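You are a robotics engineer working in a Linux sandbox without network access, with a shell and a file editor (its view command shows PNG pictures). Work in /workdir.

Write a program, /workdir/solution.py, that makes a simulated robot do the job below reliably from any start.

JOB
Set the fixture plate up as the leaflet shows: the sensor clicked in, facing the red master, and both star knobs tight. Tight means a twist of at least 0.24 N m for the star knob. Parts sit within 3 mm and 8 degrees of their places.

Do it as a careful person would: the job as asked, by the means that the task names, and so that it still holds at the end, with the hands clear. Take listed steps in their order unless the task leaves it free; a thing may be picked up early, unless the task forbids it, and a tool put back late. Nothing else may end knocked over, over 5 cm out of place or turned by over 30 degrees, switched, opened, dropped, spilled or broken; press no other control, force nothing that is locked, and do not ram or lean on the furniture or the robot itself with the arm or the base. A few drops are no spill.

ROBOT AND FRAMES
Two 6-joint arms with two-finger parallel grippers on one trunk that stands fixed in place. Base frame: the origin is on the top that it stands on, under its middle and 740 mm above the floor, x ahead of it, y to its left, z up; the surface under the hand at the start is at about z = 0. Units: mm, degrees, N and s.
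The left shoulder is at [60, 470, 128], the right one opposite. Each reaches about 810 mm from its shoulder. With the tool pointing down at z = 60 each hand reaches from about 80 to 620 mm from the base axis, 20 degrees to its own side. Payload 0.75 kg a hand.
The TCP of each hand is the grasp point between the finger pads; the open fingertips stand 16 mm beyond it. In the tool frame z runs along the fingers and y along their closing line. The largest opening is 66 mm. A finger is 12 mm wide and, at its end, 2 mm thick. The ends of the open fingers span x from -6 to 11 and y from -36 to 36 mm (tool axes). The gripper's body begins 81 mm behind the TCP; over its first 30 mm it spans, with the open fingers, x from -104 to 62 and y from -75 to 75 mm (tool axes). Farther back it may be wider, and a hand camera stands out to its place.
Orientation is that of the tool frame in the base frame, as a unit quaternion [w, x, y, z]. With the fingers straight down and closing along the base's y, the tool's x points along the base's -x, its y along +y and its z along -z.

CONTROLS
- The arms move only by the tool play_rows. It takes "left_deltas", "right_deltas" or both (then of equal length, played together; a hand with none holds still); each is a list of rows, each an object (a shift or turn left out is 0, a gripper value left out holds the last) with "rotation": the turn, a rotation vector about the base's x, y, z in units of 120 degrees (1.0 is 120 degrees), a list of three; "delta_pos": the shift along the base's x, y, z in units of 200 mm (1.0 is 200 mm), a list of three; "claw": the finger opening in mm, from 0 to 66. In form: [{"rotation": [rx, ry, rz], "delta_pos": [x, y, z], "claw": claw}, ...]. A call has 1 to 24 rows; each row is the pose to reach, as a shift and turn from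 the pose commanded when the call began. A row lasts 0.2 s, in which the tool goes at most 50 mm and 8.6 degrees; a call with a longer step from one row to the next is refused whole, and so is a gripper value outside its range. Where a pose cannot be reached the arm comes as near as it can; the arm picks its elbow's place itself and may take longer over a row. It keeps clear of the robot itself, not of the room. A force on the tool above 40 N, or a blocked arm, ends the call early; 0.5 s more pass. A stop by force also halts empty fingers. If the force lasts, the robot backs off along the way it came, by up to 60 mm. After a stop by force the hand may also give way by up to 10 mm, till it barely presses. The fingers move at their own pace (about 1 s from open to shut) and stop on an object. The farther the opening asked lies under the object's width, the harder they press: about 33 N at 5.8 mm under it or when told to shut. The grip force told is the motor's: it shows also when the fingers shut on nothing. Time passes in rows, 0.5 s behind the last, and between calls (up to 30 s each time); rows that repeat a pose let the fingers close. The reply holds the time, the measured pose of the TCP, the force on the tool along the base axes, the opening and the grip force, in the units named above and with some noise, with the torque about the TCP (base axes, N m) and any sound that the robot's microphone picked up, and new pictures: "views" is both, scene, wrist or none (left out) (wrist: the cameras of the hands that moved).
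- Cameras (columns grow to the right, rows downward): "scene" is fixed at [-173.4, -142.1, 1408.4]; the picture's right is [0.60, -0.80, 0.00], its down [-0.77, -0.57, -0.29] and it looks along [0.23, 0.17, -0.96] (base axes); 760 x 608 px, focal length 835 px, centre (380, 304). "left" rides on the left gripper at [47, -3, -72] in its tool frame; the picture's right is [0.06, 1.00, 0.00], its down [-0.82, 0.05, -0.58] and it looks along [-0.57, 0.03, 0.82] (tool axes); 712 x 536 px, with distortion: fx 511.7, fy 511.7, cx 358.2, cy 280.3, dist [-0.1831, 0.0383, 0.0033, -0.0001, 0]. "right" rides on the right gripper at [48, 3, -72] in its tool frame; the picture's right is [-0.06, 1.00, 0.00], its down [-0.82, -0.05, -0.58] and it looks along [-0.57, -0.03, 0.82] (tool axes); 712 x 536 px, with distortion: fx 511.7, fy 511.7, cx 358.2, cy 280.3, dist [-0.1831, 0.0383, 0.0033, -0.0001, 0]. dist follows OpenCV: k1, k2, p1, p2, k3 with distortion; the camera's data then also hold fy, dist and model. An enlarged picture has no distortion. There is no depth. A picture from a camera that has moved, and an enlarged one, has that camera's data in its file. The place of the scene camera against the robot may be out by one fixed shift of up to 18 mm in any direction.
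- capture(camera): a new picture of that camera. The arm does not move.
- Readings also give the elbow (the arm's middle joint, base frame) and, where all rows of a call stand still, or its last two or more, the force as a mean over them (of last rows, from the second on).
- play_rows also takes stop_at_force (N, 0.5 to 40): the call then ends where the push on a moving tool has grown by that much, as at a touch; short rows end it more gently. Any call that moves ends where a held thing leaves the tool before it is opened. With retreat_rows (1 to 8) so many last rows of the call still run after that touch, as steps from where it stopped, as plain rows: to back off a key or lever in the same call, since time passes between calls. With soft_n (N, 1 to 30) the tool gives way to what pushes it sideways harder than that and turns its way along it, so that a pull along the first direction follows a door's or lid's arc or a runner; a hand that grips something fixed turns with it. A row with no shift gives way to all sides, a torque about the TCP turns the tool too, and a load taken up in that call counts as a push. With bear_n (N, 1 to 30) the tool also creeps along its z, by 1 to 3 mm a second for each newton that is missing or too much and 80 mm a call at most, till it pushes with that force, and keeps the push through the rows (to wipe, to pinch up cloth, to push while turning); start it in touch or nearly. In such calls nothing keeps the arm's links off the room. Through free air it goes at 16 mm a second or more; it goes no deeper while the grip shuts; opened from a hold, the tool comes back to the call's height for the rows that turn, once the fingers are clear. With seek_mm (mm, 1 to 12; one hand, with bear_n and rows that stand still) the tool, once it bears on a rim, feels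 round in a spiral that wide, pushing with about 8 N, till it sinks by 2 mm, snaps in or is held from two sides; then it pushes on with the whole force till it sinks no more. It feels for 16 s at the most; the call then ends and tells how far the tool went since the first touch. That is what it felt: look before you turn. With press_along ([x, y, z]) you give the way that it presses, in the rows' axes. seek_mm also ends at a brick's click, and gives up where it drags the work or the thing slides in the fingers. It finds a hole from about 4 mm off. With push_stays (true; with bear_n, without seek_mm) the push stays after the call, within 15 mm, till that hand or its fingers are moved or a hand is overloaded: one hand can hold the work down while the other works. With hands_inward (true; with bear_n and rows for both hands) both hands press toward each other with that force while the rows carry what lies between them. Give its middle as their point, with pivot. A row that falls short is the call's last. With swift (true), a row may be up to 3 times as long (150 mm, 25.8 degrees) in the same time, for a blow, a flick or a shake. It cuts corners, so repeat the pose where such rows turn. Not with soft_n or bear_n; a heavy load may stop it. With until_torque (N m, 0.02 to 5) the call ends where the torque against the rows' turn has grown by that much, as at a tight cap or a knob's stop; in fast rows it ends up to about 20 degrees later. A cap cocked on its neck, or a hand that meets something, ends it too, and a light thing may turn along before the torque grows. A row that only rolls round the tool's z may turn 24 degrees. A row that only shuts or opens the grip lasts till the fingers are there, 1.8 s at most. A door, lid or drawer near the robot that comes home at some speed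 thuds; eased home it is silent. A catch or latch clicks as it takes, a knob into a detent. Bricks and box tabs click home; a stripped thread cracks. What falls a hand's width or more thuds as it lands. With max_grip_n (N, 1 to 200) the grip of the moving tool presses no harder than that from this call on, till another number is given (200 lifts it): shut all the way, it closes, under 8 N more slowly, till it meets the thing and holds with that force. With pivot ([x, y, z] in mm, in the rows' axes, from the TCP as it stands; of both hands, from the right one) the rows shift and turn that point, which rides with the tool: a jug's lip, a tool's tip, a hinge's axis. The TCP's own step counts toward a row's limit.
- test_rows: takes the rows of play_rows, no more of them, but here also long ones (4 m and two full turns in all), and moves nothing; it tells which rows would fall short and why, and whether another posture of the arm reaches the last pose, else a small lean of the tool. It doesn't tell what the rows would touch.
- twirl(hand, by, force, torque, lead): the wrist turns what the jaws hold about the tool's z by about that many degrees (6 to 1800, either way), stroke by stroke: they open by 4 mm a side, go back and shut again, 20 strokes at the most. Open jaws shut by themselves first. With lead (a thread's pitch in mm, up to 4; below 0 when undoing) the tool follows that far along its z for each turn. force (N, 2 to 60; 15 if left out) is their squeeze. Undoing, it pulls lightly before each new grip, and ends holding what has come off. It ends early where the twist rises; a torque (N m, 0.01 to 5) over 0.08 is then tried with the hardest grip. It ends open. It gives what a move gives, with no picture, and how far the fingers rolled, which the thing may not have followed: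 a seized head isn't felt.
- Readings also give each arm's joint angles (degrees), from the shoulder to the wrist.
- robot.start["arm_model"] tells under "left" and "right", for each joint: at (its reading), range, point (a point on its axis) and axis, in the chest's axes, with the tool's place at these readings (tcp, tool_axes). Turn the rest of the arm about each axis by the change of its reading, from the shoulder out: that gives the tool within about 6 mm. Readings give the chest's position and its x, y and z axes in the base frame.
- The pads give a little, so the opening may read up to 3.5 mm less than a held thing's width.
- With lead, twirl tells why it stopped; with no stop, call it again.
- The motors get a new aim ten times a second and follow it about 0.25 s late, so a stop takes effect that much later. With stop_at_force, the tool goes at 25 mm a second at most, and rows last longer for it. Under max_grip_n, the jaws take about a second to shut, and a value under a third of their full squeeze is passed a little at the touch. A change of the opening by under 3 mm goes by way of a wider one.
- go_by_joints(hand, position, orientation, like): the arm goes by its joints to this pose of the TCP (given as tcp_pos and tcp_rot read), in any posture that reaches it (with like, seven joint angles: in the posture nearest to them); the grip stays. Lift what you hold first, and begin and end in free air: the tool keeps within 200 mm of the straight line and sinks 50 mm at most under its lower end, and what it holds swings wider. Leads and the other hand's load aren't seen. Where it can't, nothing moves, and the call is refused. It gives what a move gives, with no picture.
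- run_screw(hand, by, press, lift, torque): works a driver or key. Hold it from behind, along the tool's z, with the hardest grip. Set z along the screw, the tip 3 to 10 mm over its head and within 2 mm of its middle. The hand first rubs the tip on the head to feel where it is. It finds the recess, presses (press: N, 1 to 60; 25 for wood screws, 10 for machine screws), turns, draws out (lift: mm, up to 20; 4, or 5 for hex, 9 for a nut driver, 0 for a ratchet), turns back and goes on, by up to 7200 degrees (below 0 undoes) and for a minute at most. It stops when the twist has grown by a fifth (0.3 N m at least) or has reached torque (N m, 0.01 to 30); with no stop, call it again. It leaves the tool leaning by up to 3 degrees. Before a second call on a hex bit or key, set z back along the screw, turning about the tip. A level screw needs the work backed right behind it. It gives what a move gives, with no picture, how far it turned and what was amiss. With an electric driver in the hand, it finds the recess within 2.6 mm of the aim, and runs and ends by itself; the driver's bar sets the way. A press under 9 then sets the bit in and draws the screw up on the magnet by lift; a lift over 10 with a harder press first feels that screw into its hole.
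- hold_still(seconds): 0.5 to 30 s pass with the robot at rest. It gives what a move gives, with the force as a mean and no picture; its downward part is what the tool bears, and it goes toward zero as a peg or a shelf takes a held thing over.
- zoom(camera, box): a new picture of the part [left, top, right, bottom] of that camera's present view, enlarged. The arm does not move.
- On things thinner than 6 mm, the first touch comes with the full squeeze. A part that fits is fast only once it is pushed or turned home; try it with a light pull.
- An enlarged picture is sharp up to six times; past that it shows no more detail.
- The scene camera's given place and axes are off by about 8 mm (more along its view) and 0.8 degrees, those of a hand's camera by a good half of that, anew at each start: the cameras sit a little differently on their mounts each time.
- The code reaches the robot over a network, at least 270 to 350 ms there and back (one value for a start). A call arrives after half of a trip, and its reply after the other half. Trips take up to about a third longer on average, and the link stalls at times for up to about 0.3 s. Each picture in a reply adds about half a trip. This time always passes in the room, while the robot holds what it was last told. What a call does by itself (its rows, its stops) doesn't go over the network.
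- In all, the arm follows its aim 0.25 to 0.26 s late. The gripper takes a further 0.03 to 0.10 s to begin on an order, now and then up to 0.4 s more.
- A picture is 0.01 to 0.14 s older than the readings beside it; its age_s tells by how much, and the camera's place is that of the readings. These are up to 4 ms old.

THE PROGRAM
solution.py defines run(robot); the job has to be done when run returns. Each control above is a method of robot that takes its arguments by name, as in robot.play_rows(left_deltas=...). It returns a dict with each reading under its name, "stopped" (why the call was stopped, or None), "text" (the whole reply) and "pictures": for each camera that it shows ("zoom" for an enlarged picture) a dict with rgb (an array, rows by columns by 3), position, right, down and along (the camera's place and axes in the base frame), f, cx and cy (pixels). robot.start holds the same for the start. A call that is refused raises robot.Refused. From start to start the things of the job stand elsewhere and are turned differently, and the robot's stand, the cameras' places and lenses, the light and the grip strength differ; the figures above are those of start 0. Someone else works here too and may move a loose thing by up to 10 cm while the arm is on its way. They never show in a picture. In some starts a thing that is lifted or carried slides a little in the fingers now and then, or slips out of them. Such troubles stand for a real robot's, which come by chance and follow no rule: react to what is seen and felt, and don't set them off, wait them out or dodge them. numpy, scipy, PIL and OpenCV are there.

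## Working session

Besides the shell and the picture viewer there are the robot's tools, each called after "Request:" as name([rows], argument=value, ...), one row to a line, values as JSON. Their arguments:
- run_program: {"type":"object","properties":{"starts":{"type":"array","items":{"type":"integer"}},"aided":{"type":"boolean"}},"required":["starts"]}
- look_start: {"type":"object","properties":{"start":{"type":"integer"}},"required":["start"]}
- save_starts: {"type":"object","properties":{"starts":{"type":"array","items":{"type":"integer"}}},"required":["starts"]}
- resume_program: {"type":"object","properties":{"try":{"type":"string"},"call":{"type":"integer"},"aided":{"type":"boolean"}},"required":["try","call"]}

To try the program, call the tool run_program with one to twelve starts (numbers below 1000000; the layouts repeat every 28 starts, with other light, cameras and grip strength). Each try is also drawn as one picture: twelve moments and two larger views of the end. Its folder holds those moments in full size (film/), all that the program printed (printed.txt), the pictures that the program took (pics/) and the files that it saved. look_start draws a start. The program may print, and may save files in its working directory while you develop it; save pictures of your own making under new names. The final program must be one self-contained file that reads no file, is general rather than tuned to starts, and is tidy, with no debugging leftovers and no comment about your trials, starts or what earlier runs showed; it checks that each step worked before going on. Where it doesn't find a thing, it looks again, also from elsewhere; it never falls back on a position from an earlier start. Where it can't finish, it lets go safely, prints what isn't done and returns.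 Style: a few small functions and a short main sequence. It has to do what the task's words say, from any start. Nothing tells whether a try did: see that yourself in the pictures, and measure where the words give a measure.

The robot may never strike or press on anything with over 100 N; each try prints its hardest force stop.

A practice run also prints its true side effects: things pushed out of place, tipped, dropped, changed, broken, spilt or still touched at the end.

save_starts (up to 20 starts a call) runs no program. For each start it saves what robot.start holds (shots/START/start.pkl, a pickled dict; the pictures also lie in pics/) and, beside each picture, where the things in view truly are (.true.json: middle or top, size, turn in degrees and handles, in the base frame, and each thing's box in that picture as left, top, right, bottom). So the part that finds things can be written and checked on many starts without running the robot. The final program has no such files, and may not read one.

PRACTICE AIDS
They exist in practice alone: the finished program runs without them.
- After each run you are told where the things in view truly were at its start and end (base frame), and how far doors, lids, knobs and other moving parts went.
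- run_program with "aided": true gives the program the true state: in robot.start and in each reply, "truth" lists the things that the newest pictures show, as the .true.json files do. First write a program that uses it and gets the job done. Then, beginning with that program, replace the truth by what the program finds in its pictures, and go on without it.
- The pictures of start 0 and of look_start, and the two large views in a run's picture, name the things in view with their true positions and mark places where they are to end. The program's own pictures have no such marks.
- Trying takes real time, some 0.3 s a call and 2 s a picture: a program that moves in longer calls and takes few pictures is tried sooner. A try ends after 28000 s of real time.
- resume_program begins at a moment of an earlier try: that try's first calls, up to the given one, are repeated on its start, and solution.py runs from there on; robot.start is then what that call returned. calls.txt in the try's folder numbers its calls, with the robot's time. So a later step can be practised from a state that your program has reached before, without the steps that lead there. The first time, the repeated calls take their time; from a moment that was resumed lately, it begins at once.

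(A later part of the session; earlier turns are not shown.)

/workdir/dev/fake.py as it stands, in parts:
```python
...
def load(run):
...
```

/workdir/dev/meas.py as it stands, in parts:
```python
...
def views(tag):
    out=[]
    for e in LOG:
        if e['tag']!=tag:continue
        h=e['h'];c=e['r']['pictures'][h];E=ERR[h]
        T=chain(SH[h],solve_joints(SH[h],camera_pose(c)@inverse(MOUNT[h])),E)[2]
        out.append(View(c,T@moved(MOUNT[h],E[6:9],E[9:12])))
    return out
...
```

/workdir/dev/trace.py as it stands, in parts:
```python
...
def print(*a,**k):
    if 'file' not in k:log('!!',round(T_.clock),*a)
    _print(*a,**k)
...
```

```bash
cd /workdir; ls runs | tail -8; ls runs/019_start9 | head -20; grep -v '^ ' runs/019_start9/log.txt | cut -c1-220 | head -90
```

```text
014_start42
014_start7
015_start0
016_start0
017_start0
018_start0
019_start0
019_start9
calls.txt
film
film.png
log.txt
pics
printed.txt
s01.pkl
s02.pkl
s03.pkl
s04.pkl
s05.pkl
s06.pkl
s07.pkl
s08.pkl
s09.pkl
s10.pkl
s11.pkl
s12.pkl
s13.pkl
s14.pkl
identify 1 270 45 views 48 s pin[374.1 231.6 12.0]0 pin[116.1 310.2 12.0]0 pin[79.1 337.8 12.0]0 locator[51.3 220.2 12.0]0 locator[328.0 214.2 12.0]0 locator[298.2 334.8 12.0]0 locator[415.4 165.5 12.0]0 holder[433.8 -54
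== 270 rest pin left final 2.83 [374.1 231.6 12.0] 0 > [320.3 40.0 32.0] 0 tilt 0 0 w 16
== 347 rest pin left final 3.01 [116.1 310.2 12.0] 0 > [272.3 40.3 32.0] 0 tilt 8 8 w 16
== 424 rest pin left final 3.55 [79.1 337.8 12.0] 0 > [295.8 -43.8 32.0] 0 tilt 15 15 w 16
check 0.70/110 0.75/110 0.75/124
== 501 orange corner locator left final 1.12 [52.2 227.2 0.0] 0 > [254.9 54.9 32.0] 0 tilt 0 0 w 34
== 543 blue corner locator left final 1.12 [333.2 219.0 0.0] 0 > [337.9 54.4 32.0] 0 tilt 0 0 w 34
== 584 blue corner locator left final 1.67 [300.0 327.9 0.0] 0 > [254.2 -58.1 32.0] 0 tilt 8 8 w 34
== 630 blue corner locator left final 4.73 [417.6 172.2 0.0] 0 > [337.2 -58.6 32.0] 0 tilt 15 15 w 34
check 0.65/76 0.65/75 0.73/96 0.77/338 0.82/397 0.78/320 0.80/412
== 699 sensor holder right final 2.51 [433.8 -54.8 0.0] 0 > [358.0 -2.3 32.0] 0 tilt 0 0 w 24
check 0.66/74 0.71/87 0.67/96 0.84/405 0.85/357 0.82/320 0.70/357 0.63/437
== 765 sensor left final 1.67 [120.6 142.2 0.0] 0 > [358.0 -2.3 37.0] 0 tilt 8 8 w 24
check 0.68/96 0.63/96 0.77/110 0.80/413 0.81/380 0.83/433 0.85/446 0.68/396
== 836 heel post left final 0.05 [214.3 55.7 12.0] 0 > [296.7 100.2 32.0] 0 tilt 0 0 w 18
== 884 heel post left final 1.93 [416.5 323.5 12.0] 0 > [295.4 -103.8 32.0] 0 tilt 22 22 w 18
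!! 888 Step 5: the heel post is not seen where it was.
identify 2 908 2 views 1 s post[416.1 323.4 27.0]0
== 908 heel post left final 1.93 [416.1 323.4 12.0] 0 > [295.4 -103.8 32.0] 0 tilt 22 22 w 18
!! 915 Step 5: the heel post is not seen where it was.
identify 3 930 2 views 1 s post[416.5 323.6 27.0]0
== 930 heel post left final 1.93 [416.5 323.6 12.0] 0 > [295.4 -103.8 32.0] 0 tilt 22 22 w 18
!! 942 Step 5: the heel post is not seen where it was.
identify 4 951 2 views 1 s post[416.0 323.3 27.0]0
== 951 heel post left final 1.93 [416.0 323.3 12.0] 0 > [295.4 -103.8 32.0] 0 tilt 22 22 w 18
!! 956 Step 5: the heel post is not seen where it was.
identify 5 965 2 views 1 s post[415.7 323.1 27.0]0
== 965 heel post left final 1.93 [415.7 323.1 12.0] 0 > [295.4 -103.8 32.0] 0 tilt 22 22 w 18
!! 970 Step 5: the heel post is not seen where it was.
identify 6 992 2 views 1 s post[416.2 323.2 27.0]0
== 992 heel post left final 1.93 [416.2 323.2 12.0] 0 > [295.4 -103.8 32.0] 0 tilt 22 22 w 18
!! 1008 Step 5: the heel post is not seen where it was.
identify 7 1018 2 views 1 s post[415.9 323.0 27.0]0
== 1018 heel post left final 1.93 [415.9 323.0 12.0] 0 > [295.4 -103.8 32.0] 0 tilt 22 22 w 18
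!! 1024 Step 5: the heel post is not seen where it was.
identify 8 1033 2 views 1 s post[415.8 323.3 27.0]0
== 1033 heel post left final 1.93 [415.8 323.3 12.0] 0 > [295.4 -103.8 32.0] 0 tilt 22 22 w 18
!! 1039 Step 5: the heel post is not seen where it was.
identify 9 1049 2 views 1 s post[415.9 323.5 27.0]0
== 1049 heel post left final 1.93 [415.9 323.5 12.0] 0 > [295.4 -103.8 32.0] 0 tilt 22 22 w 18
!! 1057 Step 5: the heel post is not seen where it was.
identify 10 1071 2 views 1 s post[416.0 323.6 27.0]0
== 1071 heel post left final 1.93 [416.0 323.6 12.0] 0 > [295.4 -103.8 32.0] 0 tilt 22 22 w 18
!! 1079 Step 5: the heel post is not seen where it was.
identify 11 1090 2 views 1 s post[415.6 323.5 27.0]0
== 1090 heel post left final 1.93 [415.6 323.5 12.0] 0 > [295.4 -103.8 32.0] 0 tilt 22 22 w 18
!! 1097 Step 5: the heel post lies otherwise than it seemed.
== 1097 heel post left STOP 28.80 [416.2 324.3 43.4] 178 > [90.6 -69.4 9.0] 90 tilt 51 38 w 18
== 1146 heel post right final 11.03 [91.4 -70.9 9.0] 90 > [295.4 -103.8 32.0] 0 tilt 37 52 w 18
!! 1158 Step 5: the heel post lies otherwise than it seemed.
== 1158 heel post right final 11.36 [64.5 -86.0 9.0] 90 > [295.4 -103.8 32.0] 0 tilt 37 52 w 18
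check 0.69/110 0.74/116 0.72/110 0.79/422 0.83/442 0.83/375 0.73/463 0.65/397 0.59/344 0.57/289
== 1238 master right final 0.05 [207.8 -381.8 0.0] 0 > [296.0 -1.8 44.0] 0 tilt 0 0 w 28
!! 1315 Step 7: the right arm was stopped: stopped in row 8 (right hand): the arm was blocked; the commanded pose is now the measured one.
check 0.00/0 0.00/0 0.00/0 0.00/0 0.00/0 0.80/304 0.77/316 0.47/318 0.00/0 0.41/202 0.85/274
== 1321 clamp strap left final 1.49 [123.1 16.3 0.0] 0 > [296.5 70.2 64.0] 0 tilt 0 0 w 22
== 1367 clamp strap right final 1.49 [399.3 -251.7 0.0] 0 > [295.6 -73.8 64.0] 0 tilt 0 0 w 22
!! 1378 Step 7: play_rows was refused: the rows must be a list of 1 to 24 entries.
== 1378 clamp strap right final 2.81 [398.3 -249.0 -0.4] 1 > [295.6 -73.8 64.0] 0 tilt 1 0 w 22
!! 1384 Step 7: play_rows was refused: the rows must be a list of 1 to 24 entries.
== 1384 clamp strap right final 3.12 [398.8 -249.5 -0.4] 2 > [295.6 -73.8 64.0] 0 tilt 2 0 w 22
!! 1390 Step 7: play_rows was refused: the rows must be a list of 1 to 24 entries.
== 1390 clamp strap right final 3.17 [399.1 -249.1 -0.3] 2 > [295.6 -73.8 64.0] 0 tilt 2 0 w 22
!! 1396 Step 7: play_rows was refused: the rows must be a list of 1 to 24 entries.
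== 1396 clamp strap right final 3.37 [398.7 -249.0 -0.2] 3 > [295.6 -73.8 64.0] 0 tilt 3 0 w 22
!! 1402 Step 7: play_rows was refused: the rows must be a list of 1 to 24 entries.
== 1402 clamp strap right final 3.52 [399.3 -249.0 -0.0] 3 > [295.6 -73.8 64.0] 0 tilt 3 0 w 22
!! 1407 Step 7: play_rows was refused: the rows must be a list of 1 to 24 entries.
== 1407 clamp strap right final 3.54 [399.7 -249.4 0.1] 3 > [295.6 -73.8 64.0] 0 tilt 3 0 w 22
!! 1416 Step 7: play_rows was refused: the rows must be a list of 1 to 24 entries.
== 1416 clamp strap right final 3.51 [399.3 -249.0 0.0] 3 > [295.6 -73.8 64.0] 0 tilt 3 0 w 22
!! 1418 Step 7: the clamp strap is not seen where it was.
identify 12 1431 2 views 1 s strap[398.5 -252.7 6.0]0
== 1431 clamp strap right final 1.49 [399.6 -251.0 0.0] 0 > [295.6 -73.8 64.0] 0 tilt 0 0 w 22
check 0.00/0 0.00/0 0.00/0 0.76/343 0.78/309 0.71/297 0.71/350 0.70/424 0.44/8 0.41/7 0.77/475 0.71/397 0.73/406
== 1491 star knob right final 0.05 [450.4 -112.6 0.0] 0 > [295.6 -73.8 76.0] 0 tilt 0 0 w 29
== 1770 star knob right STOP 6.10 [254.0 -221.0 0.0] 0 > [110.0 -0.0 0.0] 0 tilt 0 0 w 29
== 1812 star knob left final 0.05 [110.6 0.5 0.0] 0 > [296.5 70.2 76.0] 0 tilt 0 0 w 29
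check 0.00/0 0.00/0 0.00/0 0.70/349 0.75/308 0.77/295 0.75/323 0.77/395 0.17/2 0.00/0 0.85/407 0.79/304 0.76/312
!! 2175 The fixture is set up.
end 2175 s sim 754 calls 2731 s real 253 cpu
```

```bash
cd /workdir; grep -n -A40 'star knob' runs/019_start9/log.txt | grep -v identify | cut -c1-420 | sed -n 1,75p
```

```text
377:== 1491 star knob right final 0.05 [450.4 -112.6 0.0] 0 > [295.6 -73.8 76.0] 0 tilt 0 0 w 29
378-  sight 0.49 184 [0.3 -0.9 -0.8] [-0.4 -0.1 0.3] #115
379-  sight 0.43 191 [0.0 0.2 -0.3] [-0.4 0.0 0.0] #116
380-  creep [-0.1 0.5 -0.3] [-0.0 0.2 -0.1]
381-  short [-3.4 -2.5 -20.2] [-1.4 1.6 -0.1] [44.2 42.6 61.7 -2.9 76.3 -13.6] stops so far: 1
382-  took 27.10 27.10
383-  measure_load 0.50 111 [-0.5 0.2 -0.2] [-0.1 -0.6 -0.3] #117
384-  plate_in 0.49 283 [-0.1 0.7 0.4] [-0.2 0.0 -0.1] #118
385-  creep [0.2 0.6 -0.3] [-0.7 0.2 0.1]
386-  play_rows {'bear_n': 4} [0.5 -0.2 6.6] [-0.5 0.1 0.1] F [-2.7 -3.1 10.4] w 27.10 q6 -143.85 None stops so far: 1
387-  play_rows {'bear_n': 4} [1.6 -1.0 4.2] [0.7 1.9 60.3] F [-0.7 -2.5 9.7] w 25.40 q6 155.02 None stops so far: 1
388-  look #119
389-  twirl {'by': 720, 'lead': 1.25, 'torque': 0.35} [2.1 0.6 8.0] [0.5 2.1 63.0] F [-1.9 -6.6 -0.7] w 40.20 q6 152.49 None stops so far: 1 | fingers rolled: 540.0 | strokes: 7
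390-  look #120
391-  twirl {'by': 720, 'lead': 1.25, 'torque': 0.35} [1.1 -1.7 4.0] [0.2 2.9 56.0] F [-0.5 -2.6 -0.8] w 63.40 q6 159.19 None stops so far: 1 | fingers rolled: 720.0 | strokes: 5
392-  look #121
393-  twirl {'by': 720, 'lead': 1.25, 'torque': 0.35} [1.8 -1.4 3.3] [0.8 3.1 68.7] F [0.4 0.6 0.1] w 64.60 q6 146.26 None stops so far: 1 | fingers rolled: 543.0 | strokes: 6
394-  look #122
395-  twirl {'by': 720, 'lead': 1.25, 'torque': 0.35} [2.9 -2.1 3.3] [-4.2 0.2 -98.2] F [-0.6 -1.5 -1.0] w 44.60 q6 -46.78 the twist at the wrist rose to the torque asked for stops so far: 1 | fingers rolled: 37.0 | strokes: 2 | stopped: the twist at the wrist rose to the torque asked for
396-  look #123
397:== 1770 star knob right STOP 6.10 [254.0 -221.0 0.0] 0 > [110.0 -0.0 0.0] 0 tilt 0 0 w 29
398-  short [-0.6 1.5 14.2] [-1.7 -1.7 0.0] [55.4 -0.5 118.4 -5.4 60.4 28.4] stops so far: 1
399-  sight 0.50 184 [-0.3 -0.3 -0.2] [-0.2 0.0 -0.3] #124
400-  sight 0.46 191 [0.2 0.5 -0.2] [-0.2 0.1 0.1] #125
401-  creep [-0.8 -2.3 -1.6] [-0.4 0.4 0.3]
402-  took 27.00 27.00
403-  measure_load 0.47 117 [0.0 -0.8 0.3] [0.4 -0.4 0.1] #126
404-  creep [0.6 0.5 1.0] [0.4 -0.0 0.0]
405-  short [-0.4 -2.2 -20.6] [-1.4 0.1 0.2] [85.0 29.7 81.5 -2.3 68.3 85.3] stops so far: 1
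406:== 1812 star knob left final 0.05 [110.6 0.5 0.0] 0 > [296.5 70.2 76.0] 0 tilt 0 0 w 29
407-  short [1.4 7.4 16.8] [2.6 1.2 0.1] [-4.5 -12.1 99.6 0.6 91.3 -4.4] stops so far: 1
408-  sight 0.47 197 [1.1 -0.0 -0.1] [-0.1 0.2 -1.0] #127
409-  sight 0.50 195 [-0.5 0.1 0.1] [-0.2 0.2 0.7] #128
410-  creep [-0.7 -1.1 0.8] [0.7 0.3 0.2]
411-  short [-0.5 4.0 -14.9] [1.5 0.2 -0.1] [-83.8 30.1 82.4 2.1 69.6 -86.1] stops so far: 1
412-  took 27.00 27.00
413-  measure_load 0.49 109 [-0.3 0.3 0.3] [-0.7 -0.2 0.1] #129
414-  plate_in 0.70 363 [0.5 1.1 0.3] [-0.1 0.2 0.1] #130
415-  creep [-0.4 -1.0 -2.1] [-0.1 -0.3 -0.1]
416-  play_rows {'bear_n': 4} [-0.4 -1.0 7.3] [-0.2 -0.3 -0.1] F [0.3 -2.3 2.6] w 27.00 q6 -146.95 None stops so far: 1
417-  play_rows {'bear_n': 4} [-1.8 -1.6 6.3] [0.3 -1.2 60.5] F [-1.2 -0.6 7.2] w 27.00 q6 152.01 None stops so far: 1
418-  look #131
419-  twirl {'by': 720, 'lead': 1.25, 'torque': 0.35} [-0.4 -2.4 8.6] [0.6 -2.4 79.3] F [2.1 -4.5 0.8] w 65.70 q6 132.68 None stops so far: 1 | fingers rolled: 296.0 | strokes: 6
420-  look #132
421-  twirl {'by': 720, 'lead': 1.25, 'torque': 0.35} [-0.6 -2.3 4.4] [0.7 -2.1 52.5] F [-1.0 0.7 0.1] w 48.30 q6 159.45 None stops so far: 1 | fingers rolled: 645.0 | strokes: 6
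422-  look #133
423-  twirl {'by': 720, 'lead': 1.25, 'torque': 0.35} [-2.5 -0.8 5.3] [1.2 -1.9 51.9] F [-0.2 0.1 0.0] w 66.00 q6 160.03 None stops so far: 1 | fingers rolled: 710.0 | strokes: 5
424-  look #134
425-  twirl {'by': 720, 'lead': 1.25, 'torque': 0.35} [0.6 -1.3 -0.0] [0.7 -3.9 122.2] F [-0.9 2.3 -0.7] w 66.00 q6 89.59 the twist at the wrist rose to the torque asked for stops so far: 1 | fingers rolled: 126.0 | strokes: 3 | stopped: the twist at the wrist rose to the torque asked for
426-  look #135
427-check 0.00/0 0.00/0 0.00/0 0.70/349 0.75/308 0.77/295 0.75/323 0.77/395 0.17/2 0.00/0 0.85/407 0.79/304 0.76/312
428-!! 2175 The fixture is set up.
429-end 2175 s sim 754 calls 2731 s real 253 cpu
```

```bash
cd /workdir; ls runs/019_start9 | grep -v '^v[0-9]' | grep -v '^s[0-9]'; ls runs/019_start9/pics | wc -l; ls runs/019_start9/film; sed -n 1,12p runs/019_start9/calls.txt | cut -c1-200; cat dev/tune.py dev/t_plan.py dev/t_find.py dev/fake.py dev/vz.py dev/vw.py
```

```text
calls.txt
film
film.png
log.txt
pics
printed.txt
solution.py
views.pkl
views10.pkl
views11.pkl
views12.pkl
views2.pkl
views3.pkl
views4.pkl
views5.pkl
views6.pkl
views7.pkl
views8.pkl
views9.pkl
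382
00_0s.png
01_59s.png
02_96s.png
03_180s.png
04_323s.png
05_453s.png
06_696s.png
07_923s.png
08_1141s.png
09_1406s.png
10_1740s.png
11_2176s.png
1 2.6 s play_rows
2 6.0 s play_rows
3 9.4 s play_rows
4 10.5 s play_rows
5 13.6 s play_rows
6 14.7 s play_rows
7 17.6 s play_rows
8 18.8 s play_rows
9 25.1 s play_rows
10 26.2 s play_rows
11 28.4 s play_rows
12 29.5 s play_rows
exec(open('/workdir/dev/vw.py').read().split("if __name__")[0])
def views_of(kind,runs):
    out=[]
    for run in runs:
        d=glob.glob(f'/workdir/runs/{run}*')[0]
        for f in sorted(glob.glob(d+'/v*.pkl')):
            it=pickle.load(open(f,'rb'))['items']
            if it and it[0][0]==kind.name:v,it=getv(run,int(f[-7:-4]));out.append([v,it[0][1]])
    return out
def tune(make,p,data,steps=(.5,.25),fixed=()):
    def ev(p):
        sh=make(**p);F=[fit_edges(sh,T,[v],[1,1,1,1,1,1],(4,3,2,2)) for v,T in data];return np.mean([f.score for f in F]),F
    best,F=ev(p);print('start',best,len(data))
    for st in steps:
        for k in p:
            if k in fixed:continue
            for sg in(1,-1):
                ok=False
                while 1:
                    q=dict(p);q[k]+=sg*st
                    try:s,F=ev(q)
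                    except Exception:break
                    if s>best+.001:
                        best,p,ok=s,q,True
                        for d,f in zip(data,F):d[1]=f.pose
                    else:break
                if ok:break
        print(round(best,3),{k:round(v,2) for k,v in p.items()},flush=True)
    return p
exec(open('dev/truth.py').read())
def planned(run):
    room,V=prep(run);room.fixed=[(PLATE,room.plate),(LEAFLET,find_leaflet(Search(V,[])))];L=pickle.load(open(f'runs/{run}/parts.pkl','rb'))
    for p,(n,w) in zip(room.parts,L):p.pose=w
    return room
def fake(room,m):
    out.append(f"{m.part.kind.name.split()[-1][:4]}{m.arm.hand[0].upper()}{m.cost:.0f}({180-lean(m.start@m.hold):.0f},{180-lean(m.end@m.hold):.0f})"+('' if m.final else f'>{m.end[0,3]:.0f},{m.end[1,3]:.0f}'));m.part.pose=m.end
carry_out=fake
if __name__=='__main__':
  for run in [RUNS[int(i)] if len(i)<2 else i for i in sys.argv[1:]]:
    room=planned(run);t=time.time();out=[]
    for step in STEPS:
        for n in range(12):
            seats=open_seats(room,step)
            if not seats:break
            try:fill_a_seat(room,seats)
            except Impossible:
                k,s=seats[0];out.append(k.name[:6]+' NONE');p=loose_parts(room,k)[0];p.pose,p.seat=room.plate@s,s
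    print(run,room.plate[:2,3].round(),round(time.time()-t),' '.join(out),flush=True)
exec(open('dev/truth.py').read())
for run in [RUNS[int(i)] if i.isdigit() and len(i)<2 else i for i in sys.argv[1:]]:
    room,V=prep(run);t=time.time();T=truth(int(run.split('start')[1]))
    room.fixed=[(PLATE,room.plate),(LEAFLET,find_leaflet(Search(V,room.robot_parts+[(PLATE,room.plate)])))]
    identify(room,V,table_cells(room));print(run,'missing',[p.kind.name for p in room.missing()],round(time.time()-t))
    for p in room.parts:
        ts=[t for t in T if KINDS.get(t['name']) is p.kind]
        if p.pose is None or not ts:continue
        t=min(ts,key=lambda t:norm(p.middle-t['centre']));yaw=wrap(heading(p.pose)-YAW0.get(p.kind,0)-t['yaw'],360/p.kind.turns)
        if norm(p.middle-t['centre'])<40 and (abs(lean(p.pose)-t['tilt'])>2 or abs(yaw)>8 and p.kind.turns<20 or abs(p.middle[2]-t['centre'][2])>2 or t['tilt']>3):print('  ',p.kind.name,(p.middle-t['centre']).round(),'yaw',round(yaw),'lean',round(lean(p.pose)),t['tilt'])
    pickle.dump([(p.kind.name,p.pose) for p in room.parts],open(f'runs/{run}/parts.pkl','wb'))
exec(open('/workdir/dev/lib.py').read())
class Fake:
    def __init__(s,start): s.start=start
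def load(run):
    D=pickle.load(open(f'/workdir/runs/{run}/views.pkl','rb'));room=Room(Fake(D['start']));room.plate=D['plate']
    for a,e in zip(room.arms,D['errors']):a.errors=e
    V=[]
    for d in D['views']:
        v=View(dict(rgb=cv2.imdecode(d['jpg'],1),f=d['f'],cx=d['centre'][0]+.5,cy=d['centre'][1]+.5),None);v.border=cv2.imdecode(d['border'],0)
        v.arm=room.arms[HANDS.index(d['hand'])];v.joints=d['joints'];v.opening=d['opening'];V.append(place_view(v))
    return room,V
# zoomed overlays, samples coloured by match: run cols size ids
exec(open('/workdir/dev/vw.py').read().split("if __name__")[0])
def zoomed(v,shape,T,size=450,fit=True):
    s=shape.seen_edges(apply(inverse(T),v.pose[:3,3]));p=v.project(apply(T,s[:,:3]));al=v.project(apply(T,s[:,:3]+.1*s[:,3:6]))-p
    ok=v.shows(p);off,found=v.nearest_edges(p,unit(al[:,::-1]*[1,-1]),2)
    q=p[ok] if ok.any() else p;lo,hi=q.min(0),q.max(0);w=max(hi-lo)+30;c=(lo+hi)/2;k=size/w
    M=np.array([[k,0,size/2-k*c[0]],[0,k,size/2-k*c[1]]]);im=cv2.warpAffine(np.ascontiguousarray((255*(v.rgb[...,::-1]/255.)**.7).astype('u1')),M,(size,size),flags=cv2.INTER_CUBIC)
    for u,o,f in zip(p[ok]@M[:,:2].T+M[:,2],off[ok],found[ok]):cv2.circle(im,tuple(u.round().astype(int)),1,(0,255,0) if f and abs(o)<.9 else (0,255,255) if f else (255,0,255),-1)
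    return im
if __name__=='__main__':
    run,cols,size=sys.argv[1],int(sys.argv[2]),int(sys.argv[3]);ims=[]
    for i in sys.argv[4:]:
        v,it=getv(run,int(i));ims.append(zoomed(v,*it[0],size))
    mont(ims,cols,'/workdir/tmp/m.png',1,sys.argv[4:])
exec(open('/workdir/dev/lib.py').read())
NAME={k.name:k.shape for k in KINDS_BY_CLARITY};NAME['plate']=PLATE
def getv(run,i):
    run=glob.glob(f'/workdir/runs/{run}*')[0] if not os.path.isdir(f'/workdir/runs/{run}') else f'/workdir/runs/{run}'
    D=pickle.load(open(f'{run}/v{i:03d}.pkl','rb'));v=View(dict(rgb=cv2.imread(f'{run}/v{i:03d}.png')[...,::-1],f=D['f'],cx=D['centre'][0]+.5,cy=D['centre'][1]+.5),D['pose'])
    v.blind=cv2.imdecode(D['blind'],0);v.arm=type('A',(),dict(wood=D['wood']));v.D=D;return v,[(NAME[n],T) for n,T in D['items']]
if __name__=='__main__':
    run,crop,cols,scale=sys.argv[1],int(sys.argv[2]),int(sys.argv[3]),float(sys.argv[4]);ims=[]
    for i in sys.argv[5:]:
        v,it=getv(run,int(i));ims.append(overlay(v,it,.8,crop if it and crop else None))
    mont(ims,cols,'/workdir/tmp/m.png',scale,sys.argv[5:])
```

```bash
cd /workdir; sed -n 1,75p runs/019_start9/log.txt | cut -c1-260; grep -c short runs/019_start9/log.txt
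```

```text
identify 1 270 45 views 48 s pin[374.1 231.6 12.0]0 pin[116.1 310.2 12.0]0 pin[79.1 337.8 12.0]0 locator[51.3 220.2 12.0]0 locator[328.0 214.2 12.0]0 locator[298.2 334.8 12.0]0 locator[415.4 165.5 12.0]0 holder[433.8 -54.8 13.7]0 sensor[120.6 142.2 20.6]0 post
== 270 rest pin left final 2.83 [374.1 231.6 12.0] 0 > [320.3 40.0 32.0] 0 tilt 0 0 w 16
  sight 0.50 59 [0.7 0.4 -0.4] [0.3 0.1 0.6] #1
  sight 0.58 62 [0.2 0.2 -0.4] [-0.1 0.4 -0.0] #2
  creep [-0.0 0.5 -0.3] [0.5 0.7 0.1]
  took 14.70 14.70
  measure_load 0.63 36 [-0.1 -0.2 0.8] [-0.1 0.1 0.0] #3
  plate_in 0.66 342 [0.4 -0.0 -0.2] [0.0 0.0 -0.0] #4
  creep [-0.2 0.1 -0.3] [0.0 -0.1 -0.0]
  play_rows {'bear_n': 12} [0.4 -0.7 -0.4] [-0.3 -0.4 0.0] F [-2.1 4.1 11.1] w 14.70 q6 28.07 None 
  short [-2.4 2.8 -21.4] [2.5 1.3 -0.2] [-59.8 34.5 66.9 2.9 81.1 28.2] 
  plate_in 0.65 392 [0.2 0.1 -0.2] [0.0 0.0 -0.0] #5
  check_seated 0.64 51 [0.1 -0.5 -0.4] [0.3 0.5 -0.0] #6
== 347 rest pin left final 3.01 [116.1 310.2 12.0] 0 > [272.3 40.3 32.0] 0 tilt 8 8 w 16
  short [1.7 -2.6 19.7] [2.1 -2.1 -0.5] [-63.3 -26.7 140.2 -1.8 71.0 -64.8] 
  sight 0.52 48 [0.2 0.5 -0.1] [-0.1 0.3 0.0] #7
  sight 0.61 48 [-0.1 0.3 -0.3] [-0.1 0.1 0.0] #8
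  creep [-0.1 -0.0 0.3] [-0.3 0.1 -0.3]
  took 14.40 14.40
  measure_load 0.53 27 [-0.1 0.1 -0.1] [0.6 -0.1 -0.0] #9
  plate_in 0.52 248 [0.1 0.2 -0.3] [0.0 -0.0 0.0] #10
  creep [1.0 -1.5 3.8] [0.3 -0.1 0.2]
  play_rows {'bear_n': 12} [2.1 -5.5 11.1] [-1.7 -0.9 0.2] F [1.3 -3.2 14.0] w 14.40 q6 21.15 None 
  play_rows {'bear_n': 12, 'seek_mm': 4} [-1.8 -4.4 9.9] [-1.3 -0.8 -0.4] F [-1.8 5.7 5.1] w 14.30 q6 21.37 None the left tool went since the first touch: [-4.0, 0.7, -1.1]
  measure_load 0.56 27 [-0.1 -0.1 0.9] [1.7 -0.0 -0.0] #11
  plate_in 0.50 262 [0.1 0.1 -0.1] [0.0 -0.0 -0.0] #12
  creep [0.4 0.8 -0.9] [-0.3 -0.1 0.0]
  play_rows {'bear_n': 12} [0.2 -0.8 -1.6] [-1.7 -0.8 -0.0] F [-2.2 2.2 16.7] w 14.30 q6 21.81 None 
  short [-4.0 3.7 -24.8] [2.6 1.0 0.3] [-65.8 32.5 71.6 4.8 81.7 21.3] 
  plate_in 0.54 358 [0.1 0.1 -0.1] [0.0 -0.0 0.0] #13
  check_seated 0.61 45 [0.3 -0.7 -0.7] [0.6 -0.0 0.0] #14
== 424 rest pin left final 3.55 [79.1 337.8 12.0] 0 > [295.8 -43.8 32.0] 0 tilt 15 15 w 16
  short [1.6 -4.0 20.3] [-2.2 0.1 0.0] [-90.0 -24.7 139.8 6.7 77.1 12.2] 
  sight 0.61 48 [0.3 0.3 0.0] [-0.0 -0.0 -0.0] #15
  sight 0.60 48 [0.1 0.2 -0.1] [-0.4 -0.0 -0.0] #16
  creep [0.4 1.9 -1.3] [0.9 -0.2 -0.0]
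  took 14.40 14.40
  measure_load 0.46 27 [0.4 0.6 0.0] [0.4 -0.4 0.0] #17
  plate_in 0.68 203 [0.3 0.5 -0.2] [-0.0 0.0 0.0] #18
  creep [-0.1 0.1 -4.2] [-0.1 0.0 0.3]
  play_rows {'bear_n': 12} [-0.1 -0.2 -0.5] [-1.1 -0.2 0.6] F [-1.5 2.4 13.4] w 14.50 q6 -103.84 None 
  short [-5.6 2.9 -27.4] [2.8 1.5 -1.0] [-58.8 43.6 53.6 -13.1 81.7 -103.9] 
  plate_in 0.57 211 [0.5 0.3 -0.4] [-0.0 0.0 0.0] #19
  check_seated 0.63 44 [-0.2 -0.2 -0.7] [-0.2 -0.3 0.0] #20
check 0.70/110 0.75/110 0.75/124
== 501 orange corner locator left final 1.12 [52.2 227.2 0.0] 0 > [254.9 54.9 32.0] 0 tilt 0 0 w 34
  sight 0.66 201 [0.2 0.3 0.3] [0.4 -0.4 -0.2] #21
   alike 0.48
  sight 0.69 217 [-0.0 0.2 -0.0] [-0.0 0.5 0.1] #22
   alike 0.43
  creep [-0.3 -0.1 -0.1] [0.1 -0.1 0.4]
  took 32.90 32.90
  measure_load 0.65 179 [0.1 0.0 -0.2] [-0.4 -0.0 -0.3] #23
  plate_in 0.52 115 [0.1 0.0 0.0] [0.1 -0.0 -0.1] #24
  creep [0.0 -0.1 0.1] [0.6 0.4 -0.1]
  play_rows {'bear_n': 12} [0.1 -0.6 9.2] [0.4 0.2 0.1] F [-4.8 6.3 15.1] w 32.90 q6 110.79 None 
  play_rows {'bear_n': 12, 'seek_mm': 4} [-0.3 -0.2 -0.1] [0.5 0.3 0.2] F [-0.3 2.5 2.1] w 32.90 q6 110.63 stopped in row 4 (left hand): it sank and bears again, or is held from two sides; the commanded pose is now the measured one the left tool went since the
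  plate_in 0.63 157 [-0.3 0.1 -0.1] [0.1 0.0 -0.0] #25
  check_seated 0.75 185 [0.1 -0.1 -0.1] [0.0 0.1 -0.0] #26
== 543 blue corner locator left final 1.12 [333.2 219.0 0.0] 0 > [337.9 54.4 32.0] 0 tilt 0 0 w 34
  short [-0.4 -3.1 18.2] [-2.2 -0.8 0.5] [-43.4 8.0 106.9 1.3 63.1 136.1] 
  sight 0.76 206 [-0.0 -0.0 0.2] [0.1 0.2 0.0] #27
   alike 0.66
  sight 0.73 232 [-0.1 -0.3 -0.3] [-0.0 -0.1 -0.1] #28
   alike 0.63
  creep [-0.0 0.3 -0.2] [-0.1 -0.0 -0.0]
  took 33.10 33.10
  measure_load 0.69 168 [-0.6 0.3 -0.2] [0.0 0.4 -0.2] #29
  plate_in 0.56 515 [-0.1 0.3 -0.2] [0.0 0.0 0.1] #30
  creep [-1.0 0.9 -1.5] [0.2 0.0 -0.1]
  play_rows {'bear_n': 12} [0.1 -0.0 -0.5] [-0.1 -0.2 -0.1] F [-1.4 3.2 12.2] w 33.10 q6 120.51 None 
  short [-1.5 6.2 -23.1] [2.5 1.6 -0.1] [-56.8 34.0 68.3 3.0 80.2 120.8] 
  plate_in 0.62 514 [-0.1 0.3 -0.2] [0.1 -0.0 0.1] #31
  check_seated 0.73 201 [-0.2 0.4 -0.4] [0.1 -1.0 0.4] #32
== 584 blue corner locator left final 1.67 [300.0 327.9 0.0] 0 > [254.2 -58.1 32.0] 0 tilt 8 8 w 34
57
```

```bash
cd /workdir; grep -n -A75 '== 1238 master' runs/019_start9/log.txt | cut -c1-520 | sed -n 1,52p
```

```text
238:== 1238 master right final 0.05 [207.8 -381.8 0.0] 0 > [296.0 -1.8 44.0] 0 tilt 0 0 w 28
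239-  sight 0.76 176 [0.2 0.8 -0.8] [-0.0 0.2 0.1] #82
240-   alike 0.62
241-  sight 0.72 168 [0.1 -0.2 0.1] [-0.0 -0.0 -0.0] #83
242-   alike 0.58
243-  creep [0.3 -0.2 0.2] [0.0 0.1 -0.2]
244-  took 27.40 27.40
245-  measure_load 0.74 95 [-0.3 2.5 0.1] [13.1 -0.9 0.3] #84
246-  plate_in 0.61 261 [-0.1 0.8 -0.0] [0.0 0.0 -0.1] #85
247-  creep [-0.0 0.7 2.7] [0.2 -0.1 -0.2]
248-  play_rows {'bear_n': 12} [0.0 -0.4 3.4] [-0.0 -0.3 -0.7] F [1.6 3.0 14.4] w 27.40 q6 -22.42 None 
249-  play_rows {'bear_n': 12, 'seek_mm': 4} [0.2 0.1 -1.1] [0.7 -1.0 -0.1] F [-1.6 -3.5 -1.1] w 27.40 q6 -22.56 stopped in row 4 (right hand): it sank and bears again, or is held from two sides; the commanded pose is now the measured one the right tool went since the first touch: [0.3, 0.4, -4.6] | stopped in row 4 (right hand): it sank and bears again, or is held from two sides; the commanded pose is now the measured one
250-  plate_in 0.60 694 [0.2 1.6 -0.4] [-0.2 0.0 -0.1] #86
251-  check_seated 0.70 172 [0.6 0.5 -0.5] [0.3 0.1 0.2] #87
252-  short [31.0 48.6 31.0] [-26.3 11.8 5.8] [55.0 35.3 21.6 14.1 113.2 126.0] 
253-  play_rows {} [14.0 -64.7 243.2] [-3.9 -1.7 -168.1] F [-2.8 -4.1 -7.0] w 66.00 q6 141.70 stopped in row 8 (right hand): the arm was blocked; the commanded pose is now the measured one right hand out of reach, approached as far as the arm can: row 8 (row 8: the arm can't take that pose from this posture; short by 3.0 mm and 2.0 degrees) | stops so far: 1 | stopped in row 8 (right hand): the arm was blocked; the commanded pose is now the measured one
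254-!! 1315 Step 7: the right arm was stopped: stopped in row 8 (right hand): the arm was blocked; the commanded pose is now the measured one.
255-  short [57.5 37.4 -3.7] [-26.8 7.5 -4.7] [56.0 33.9 19.0 9.2 117.2 141.7] right hand out of reach, approached as far as the arm can: row 1 (row 1: joint 3, 5 at its end (1 is at the shoulder); short by 16.0 mm and 8.0 degrees) | stops so far: 1
256-  short [15.0 98.4 -10.1] [-33.5 -2.5 31.5] [56.0 34.0 18.8 9.0 117.4 141.7] right hand out of reach, approached as far as the arm can: row 1 (row 1: joint 3, 5 at its end (1 is at the shoulder); short by 20.0 mm and 8.0 degrees) | stops so far: 1
257-check 0.00/0 0.00/0 0.00/0 0.00/0 0.00/0 0.80/304 0.77/316 0.47/318 0.00/0 0.41/202 0.85/274
258-== 1321 clamp strap left final 1.49 [123.1 16.3 0.0] 0 > [296.5 70.2 64.0] 0 tilt 0 0 w 22
259-  short [-16.3 426.0 103.4] [14.1 9.3 -75.2] [51.4 32.7 20.4 9.1 116.8 131.9] right hand out of reach, approached as far as the arm can: row 2 (row 2: joint 3, 5 at its end (1 is at the shoulder); short by 36.0 mm and 6.0 degrees) | stops so far: 1
260-  sight 0.80 188 [0.2 -0.0 0.0] [0.0 -0.2 -0.0] #88
261-   alike 0.80
262-   alike 0.80
263-  sight 0.80 188 [0.0 -0.1 0.1] [0.2 -0.1 -0.0] #89
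264-   alike 0.73
265-   alike 0.38
266-  creep [0.1 0.6 -0.2] [0.6 0.0 -0.0]
267-  short [-0.0 1.5 -14.7] [1.5 0.1 0.1] [-82.1 27.7 87.0 2.9 67.9 44.1] stops so far: 1
268-  took 21.40 21.40
269-  measure_load 0.73 156 [-0.3 -0.2 -0.3] [-1.1 -0.1 -0.1] #90
270-  plate_in 0.55 310 [0.7 0.6 -0.5] [-0.2 0.2 -0.0] #91
271-  creep [-1.2 0.4 -2.9] [-0.3 -0.1 0.1]
272-  play_rows {'bear_n': 12} [-0.4 -1.0 0.1] [-1.2 -0.8 0.3] F [-0.6 0.0 10.9] w 21.40 q6 27.66 None stops so far: 1
273-  short [-0.7 2.6 -17.9] [1.6 1.1 -0.1] [-59.5 22.9 79.2 2.6 79.4 27.9] stops so far: 1
274-  plate_in 0.54 751 [0.6 0.3 -0.7] [-0.2 0.2 -0.1] #92
275-  check_seated 0.82 174 [-0.1 -1.2 0.2] [-0.1 0.3 0.3] #93
276-== 1367 clamp strap right final 1.49 [399.3 -251.7 0.0] 0 > [295.6 -73.8 64.0] 0 tilt 0 0 w 22
277-  short [5.0 -5.0 14.1] [1.3 -1.2 -0.2] [3.2 -12.8 101.1 3.6 90.5 0.8] stops so far: 1
278-  short [-54.8 171.3 258.5] [10.8 14.9 -126.5] [50.8 32.8 20.5 8.6 116.8 124.3] right hand out of reach, approached as far as the arm can: row 2 (row 2: joint 3, 5 at its end (1 is at the shoulder); short by 15.0 mm and 6.0 degrees) | stops so far: 1
279-  sight 0.85 254 [-1.5 2.8 -0.4] [-0.2 -0.8 0.3] #94
280-   alike 0.85
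281-   alike 0.85
282-  short [-50.9 168.6 280.8] [11.1 15.2 -126.2] [50.6 33.6 19.6 8.8 117.3 123.6] right hand out of reach, approached as far as the arm can: row 1 (row 1: joint 3, 5 at its end (1 is at the shoulder); short by 18.0 mm and 6.0 degrees) | stops so far: 1
283-  sight 0.86 254 [0.4 -0.1 -0.1] [-0.2 -0.6 0.1] #95
284-   alike 0.86
285-   alike 0.86
286-!! 1378 Step 7: play_rows was refused: the rows must be a list of 1 to 24 entries.
287-== 1378 clamp strap right final 2.81 [398.3 -249.0 -0.4] 1 > [295.6 -73.8 64.0] 0 tilt 1 0 w 22
288-  short [-41.4 166.6 242.9] [10.9 13.9 -120.7] [49.8 35.0 19.2 8.6 117.7 117.0] right hand out of reach, approached as far as the arm can: row 2 (row 2: joint 3, 5 at its end (1 is at the shoulder); short by 14.0 mm and 6.0 degrees) | stops so far: 1
289-  sight 0.87 254 [0.9 -0.0 -0.0] [-0.1 -0.4 0.1] #96
```

```bash
cd /workdir; grep -n -A44 '== .* star knob' runs/019_start0/log.txt | cut -c1-400 | sed -n 1,40p; grep -h short runs/019_start*/log.txt | grep -i 'reach\|end\|longer' | cut -c1-330 | head -20; python3 - <<'E'
import pickle
D=pickle.load(open('/workdir/runs/019_start9/views.pkl','rb'))
for j in D['start']['arm_model']['right']['range']:print(j,end=' ')
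print(D['start']['text'][:1500])
E
```

```text
232:== 1214 star knob right final 0.05 [272.7 -185.6 0.0] 0 > [306.5 -75.7 76.0] 0 tilt 0 0 w 29
233-  sight 0.56 183 [-0.6 -0.4 0.2] [-0.1 0.1 -0.2] #87
234-  sight 0.46 192 [0.2 -0.1 -0.1] [-0.3 0.2 0.1] #88
235-  creep [-0.3 -1.3 -0.9] [-0.6 0.1 0.3]
236-  took 26.70 26.70
237-  measure_load 0.49 109 [-0.7 -0.3 0.4] [-0.0 -0.5 -0.0] #89
238-  plate_in 0.52 223 [-0.5 -1.1 -0.2] [0.1 -0.1 0.5] #90
239-  creep [0.4 1.1 -1.4] [0.1 0.1 0.2]
240-  play_rows {'bear_n': 4} [0.4 1.1 8.1] [0.3 -0.0 0.2] F [3.7 6.3 3.5] w 26.70 q6 -144.49 None 
241-  play_rows {'bear_n': 4} [2.8 -0.7 6.2] [0.7 -0.6 60.7] F [0.0 1.4 8.9] w 26.70 q6 154.74 None 
242-  look #91
243-  twirl {'by': 720, 'lead': 1.25, 'torque': 0.35} [2.6 -1.6 7.8] [0.3 0.6 56.4] F [2.1 4.1 2.7] w 28.80 q6 158.77 the arm has no room for the strokes fingers rolled: 44.0 | strokes: 3 | stopped: the arm has no room for the strokes
244-  look #92
245-  play_rows {} [3.7 -6.4 28.2] [-1.1 2.5 55.3] F [0.7 1.1 1.8] w 7.90 q6 159.72 stopped in row 6 (right hand): the force on the tool passed its limit at 40 N (the readings are from after the stop); the commanded pose is now the measured one stops so far: 1, the hardest at 40 N | stopped in row 6 (right hand): the force on the tool passed its limit at 40 N (the readings are from after the stop)
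246-!! 1298 Step 8: the right arm was stopped: stopped in row 6 (right hand): the force on the tool passed its limit at 40 N (the readings are from after the stop); the commanded pose is now the measured one.
247:== 1298 star knob right final 0.38 [306.5 -75.7 76.0] 0 > [306.5 -75.7 76.0] 0 tilt 0 0 w 29
248-  sight 0.54 196 [0.2 0.1 6.5] [0.3 -1.2 5.8] #93
249-  sight 0.53 197 [0.0 0.0 0.2] [0.3 0.2 0.5] #94
250-  creep [-0.6 -1.1 -1.0] [0.7 -0.3 -0.1]
251-  short [-3.5 -1.7 -24.8] [-2.3 1.5 0.3] [59.0 22.2 80.6 0.7 78.2 -149.9] stops so far: 1, the hardest at 40 N
252-  took 27.30 26.90
253-!! 1326 Step 8: the star knob has left the right hand.
254-identify 2 1345 2 views 5 s knob NONE
255-identify 3 1363 4 views 2 s knob[315.3 -69.9 47.0]93
256:== 1363 star knob right final 0.05 [484.6 -261.3 0.0] 0 > [306.5 -75.7 76.0] 0 tilt 0 0 w 29
257-  sight 0.58 179 [0.0 -0.3 0.4] [-0.3 0.2 -0.2] #95
258-  sight 0.53 195 [-0.1 -0.2 -0.1] [-0.4 0.1 0.2] #96
259-  creep [0.5 0.8 -0.1] [-0.4 0.9 0.1]
260-  took 26.70 26.70
261-  measure_load 0.50 111 [-0.4 -0.4 0.2] [-0.0 0.3 0.1] #97
262-  plate_in 0.52 247 [-0.6 -1.1 -0.1] [0.1 -0.1 0.4] #98
263-  short [1.1 1.3 14.4] [1.2 -1.0 -0.1] [58.9 20.8 80.8 0.3 76.5 -143.4] stops so far: 1, the hardest at 40 N
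264-  play_rows {} [1.9 2.4 27.1] [1.4 -0.9 -0.2] F [-1.7 -0.9 2.5] w 25.50 q6 -143.41 stopped in row 2 (right hand): the force on the tool passed its limit at 42 N (the readings are from after the stop); the commanded pose is now the measured one stops so far: 2, the hardest at 42 N | stopped in row 2 (right hand): the force on the tool passed its limit at 42 N (the readings are from after the st
265-!! 1403 Step 8: the right arm was stopped: stopped in row 2 (right hand): the force on the tool passed its limit at 42 N (the readings are from after the stop); the commanded pose is now the measured one.
266-put_aside
267-  creep [1.2 1.5 -0.5] [-0.4 0.1 -0.1]
268-  play_rows {'bear_n': 2} [-190.0 80.6 -76.3] [-0.1 0.1 155.2] F [0.9 -0.1 1.9] w 25.50 q6 86.12 None stops so far: 2, the hardest at 42 N
269-  short [-1.6 -3.3 -16.7] [-1.8 0.2 -0.1] [84.0 28.6 81.4 1.3 71.8 86.3] stops so far: 2, the hardest at 42 N
270:== 1425 star knob right final 0.05 [110.7 3.0 0.0] 0 > [306.5 -75.7 76.0] 0 tilt 0 0 w 29
271-  sight 0.50 179 [-2.0 -5.7 0.1] [-0.4 0.2 -1.3] #99
  short [-0.3 -3.4 14.2] [-0.0 0.1 -0.6] [-3.0 -21.7 151.6 7.3 55.8 77.4] left hand out of reach, approached as far as the arm can: row 1 (row 1: the arm would meet the robot's body; short by 7.0 mm and 0.0 degrees)
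  short [-0.4 -3.8 15.5] [-0.1 0.1 -0.2] [-3.1 -21.6 151.6 7.4 55.8 77.3] left hand out of reach, approached as far as the arm can: row 1 (row 1: the arm would meet the robot's body; short by 9.0 mm and 0.0 degrees)
  play_rows {} [14.0 -64.7 243.2] [-3.9 -1.7 -168.1] F [-2.8 -4.1 -7.0] w 66.00 q6 141.70 stopped in row 8 (right hand): the arm was blocked; the commanded pose is now the measured one right hand out of reach, approached as far as the arm can: row 8 (row 8: the arm can't take that pose from this posture; short by 3.0 mm and 2.0 
  short [57.5 37.4 -3.7] [-26.8 7.5 -4.7] [56.0 33.9 19.0 9.2 117.2 141.7] right hand out of reach, approached as far as the arm can: row 1 (row 1: joint 3, 5 at its end (1 is at the shoulder); short by 16.0 mm and 8.0 degrees) | stops so far: 1
  short [15.0 98.4 -10.1] [-33.5 -2.5 31.5] [56.0 34.0 18.8 9.0 117.4 141.7] right hand out of reach, approached as far as the arm can: row 1 (row 1: joint 3, 5 at its end (1 is at the shoulder); short by 20.0 mm and 8.0 degrees) | stops so far: 1
  short [-16.3 426.0 103.4] [14.1 9.3 -75.2] [51.4 32.7 20.4 9.1 116.8 131.9] right hand out of reach, approached as far as the arm can: row 2 (row 2: joint 3, 5 at its end (1 is at the shoulder); short by 36.0 mm and 6.0 degrees) | stops so far: 1
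  short [-54.8 171.3 258.5] [10.8 14.9 -126.5] [50.8 32.8 20.5 8.6 116.8 124.3] right hand out of reach, approached as far as the arm can: row 2 (row 2: joint 3, 5 at its end (1 is at the shoulder); short by 15.0 mm and 6.0 degrees) | stops so far: 1
  short [-50.9 168.6 280.8] [11.1 15.2 -126.2] [50.6 33.6 19.6 8.8 117.3 123.6] right hand out of reach, approached as far as the arm can: row 1 (row 1: joint 3, 5 at its end (1 is at the shoulder); short by 18.0 mm and 6.0 degrees) | stops so far: 1
  short [-41.4 166.6 242.9] [10.9 13.9 -120.7] [49.8 35.0 19.2 8.6 117.7 117.0] right hand out of reach, approached as far as the arm can: row 2 (row 2: joint 3, 5 at its end (1 is at the shoulder); short by 14.0 mm and 6.0 degrees) | stops so far: 1
  short [-42.2 166.5 268.0] [11.4 14.2 -120.6] [49.7 35.0 19.2 8.6 117.6 116.7] right hand out of reach, approached as far as the arm can: row 1 (row 1: joint 3, 5 at its end (1 is at the shoulder); short by 18.0 mm and 7.0 degrees) | stops so far: 1
  short [-35.1 165.2 238.0] [11.8 13.4 -116.3] [49.2 35.2 19.9 8.2 117.1 111.6] right hand out of reach, approached as far as the arm can: row 1 (row 1: joint 3, 5 at its end (1 is at the shoulder); short by 10.0 mm and 4.0 degrees) | stops so far: 1
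  short [-35.9 165.2 262.4] [11.6 13.5 -116.5] [49.3 35.5 19.5 8.2 117.3 111.7] right hand out of reach, approached as far as the arm can: row 1 (row 1: joint 3, 5 at its end (1 is at the shoulder); short by 19.0 mm and 7.0 degrees) | stops so far: 1
  short [-28.4 162.6 231.3] [11.1 13.0 -112.0] [48.5 36.4 19.1 8.2 117.6 106.5] right hand out of reach, approached as far as the arm can: row 1 (row 1: joint 3, 5 at its end (1 is at the shoulder); short by 9.0 mm and 3.0 degrees) | stops so far: 1
  short [-29.1 160.7 258.1] [11.9 12.8 -111.8] [48.4 35.3 20.7 7.8 116.7 105.7] right hand out of reach, approached as far as the arm can: row 1 (row 1: joint 3, 5 at its end (1 is at the shoulder); short by 18.0 mm and 7.0 degrees) | stops so far: 1
  short [-19.7 160.5 221.8] [10.8 12.2 -108.0] [47.8 37.9 18.2 7.8 118.0 101.4] right hand out of reach, approached as far as the arm can: row 1 (row 1: joint 3, 5 at its end (1 is at the shoulder); short by 10.0 mm and 4.0 degrees) | stops so far: 1
  short [-22.5 158.8 250.1] [11.3 12.3 -107.2] [47.8 36.5 20.3 7.7 117.0 100.5] right hand out of reach, approached as far as the arm can: row 1 (row 1: joint 3, 5 at its end (1 is at the shoulder); short by 18.0 mm and 6.0 degrees) | stops so far: 1
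  short [-16.2 156.7 220.3] [11.3 11.7 -103.6] [47.4 36.9 20.5 7.2 116.9 96.0] right hand out of reach, approached as far as the arm can: row 1 (row 1: joint 3, 5 at its end (1 is at the shoulder); short by 10.0 mm and 4.0 degrees) | stops so far: 1
  short [-17.5 158.0 244.6] [11.1 12.0 -104.1] [47.4 37.0 20.3 7.4 116.9 95.7] right hand out of reach, approached as far as the arm can: row 1 (row 1: joint 3, 5 at its end (1 is at the shoulder); short by 20.0 mm and 7.0 degrees) | stops so far: 1
  short [-10.3 154.6 214.4] [10.7 11.7 -100.5] [46.7 37.3 21.0 7.2 116.5 91.2] right hand out of reach, approached as far as the arm can: row 1 (row 1: joint 3, 5 at its end (1 is at the shoulder); short by 8.0 mm and 3.0 degrees) | stops so far: 1
  short [-10.1 154.2 238.7] [10.7 11.2 -99.5] [46.7 37.2 21.2 6.7 116.4 90.6] right hand out of reach, approached as far as the arm can: row 1 (row 1: joint 3, 5 at its end (1 is at the shoulder); short by 19.0 mm and 6.0 degrees) | stops so far: 1
[-175.0, 175.0] [-104.0, 70.0] [0.0, 0.0] [2.0, 178.0] [-175.0, 175.0] [-105.0, 126.0] [-175.0, 175.0] clock: 0.0
left_tcp_pos: [304.5, 178.8, 246.2]
left_tcp_rot: [-0.004, 0.002, 1.0, 0.004]
left_contact_force: [0.1, -0.3, -0.1]
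left_ft_torque: [0.01, 0.05, 0.03]
left_width: 66.1
left_grasp_force: 0.1
left_joint angles: [49.9, 4.7, 0.0, 80.7, 0.1, 95.4, 49.6]
left_elbow: [113.0, 409.6, 423.4]
right_tcp_pos: [283.3, -54.2, 265.9]
right_tcp_rot: [-0.003, -0.002, 1.0, -0.007]
right_contact_force: [-0.4, 1.3, 0.5]
right_ft_torque: [-0.03, 0.02, -0.02]
right_width: 66.1
right_grasp_force: 0.0
right_joint angles: [61.7, 27.7, 0.0, 42.9, 0.0, 110.3, 61.5]
right_elbow: [153.5, -302.0, 366.5]
chest position: [0.2, -0.0, 128.1]
chest axes: [[1.0, 0.0, 0.0], [0.0, 1.0, 0.0], [0.0, 0.0, 1.0]]
```

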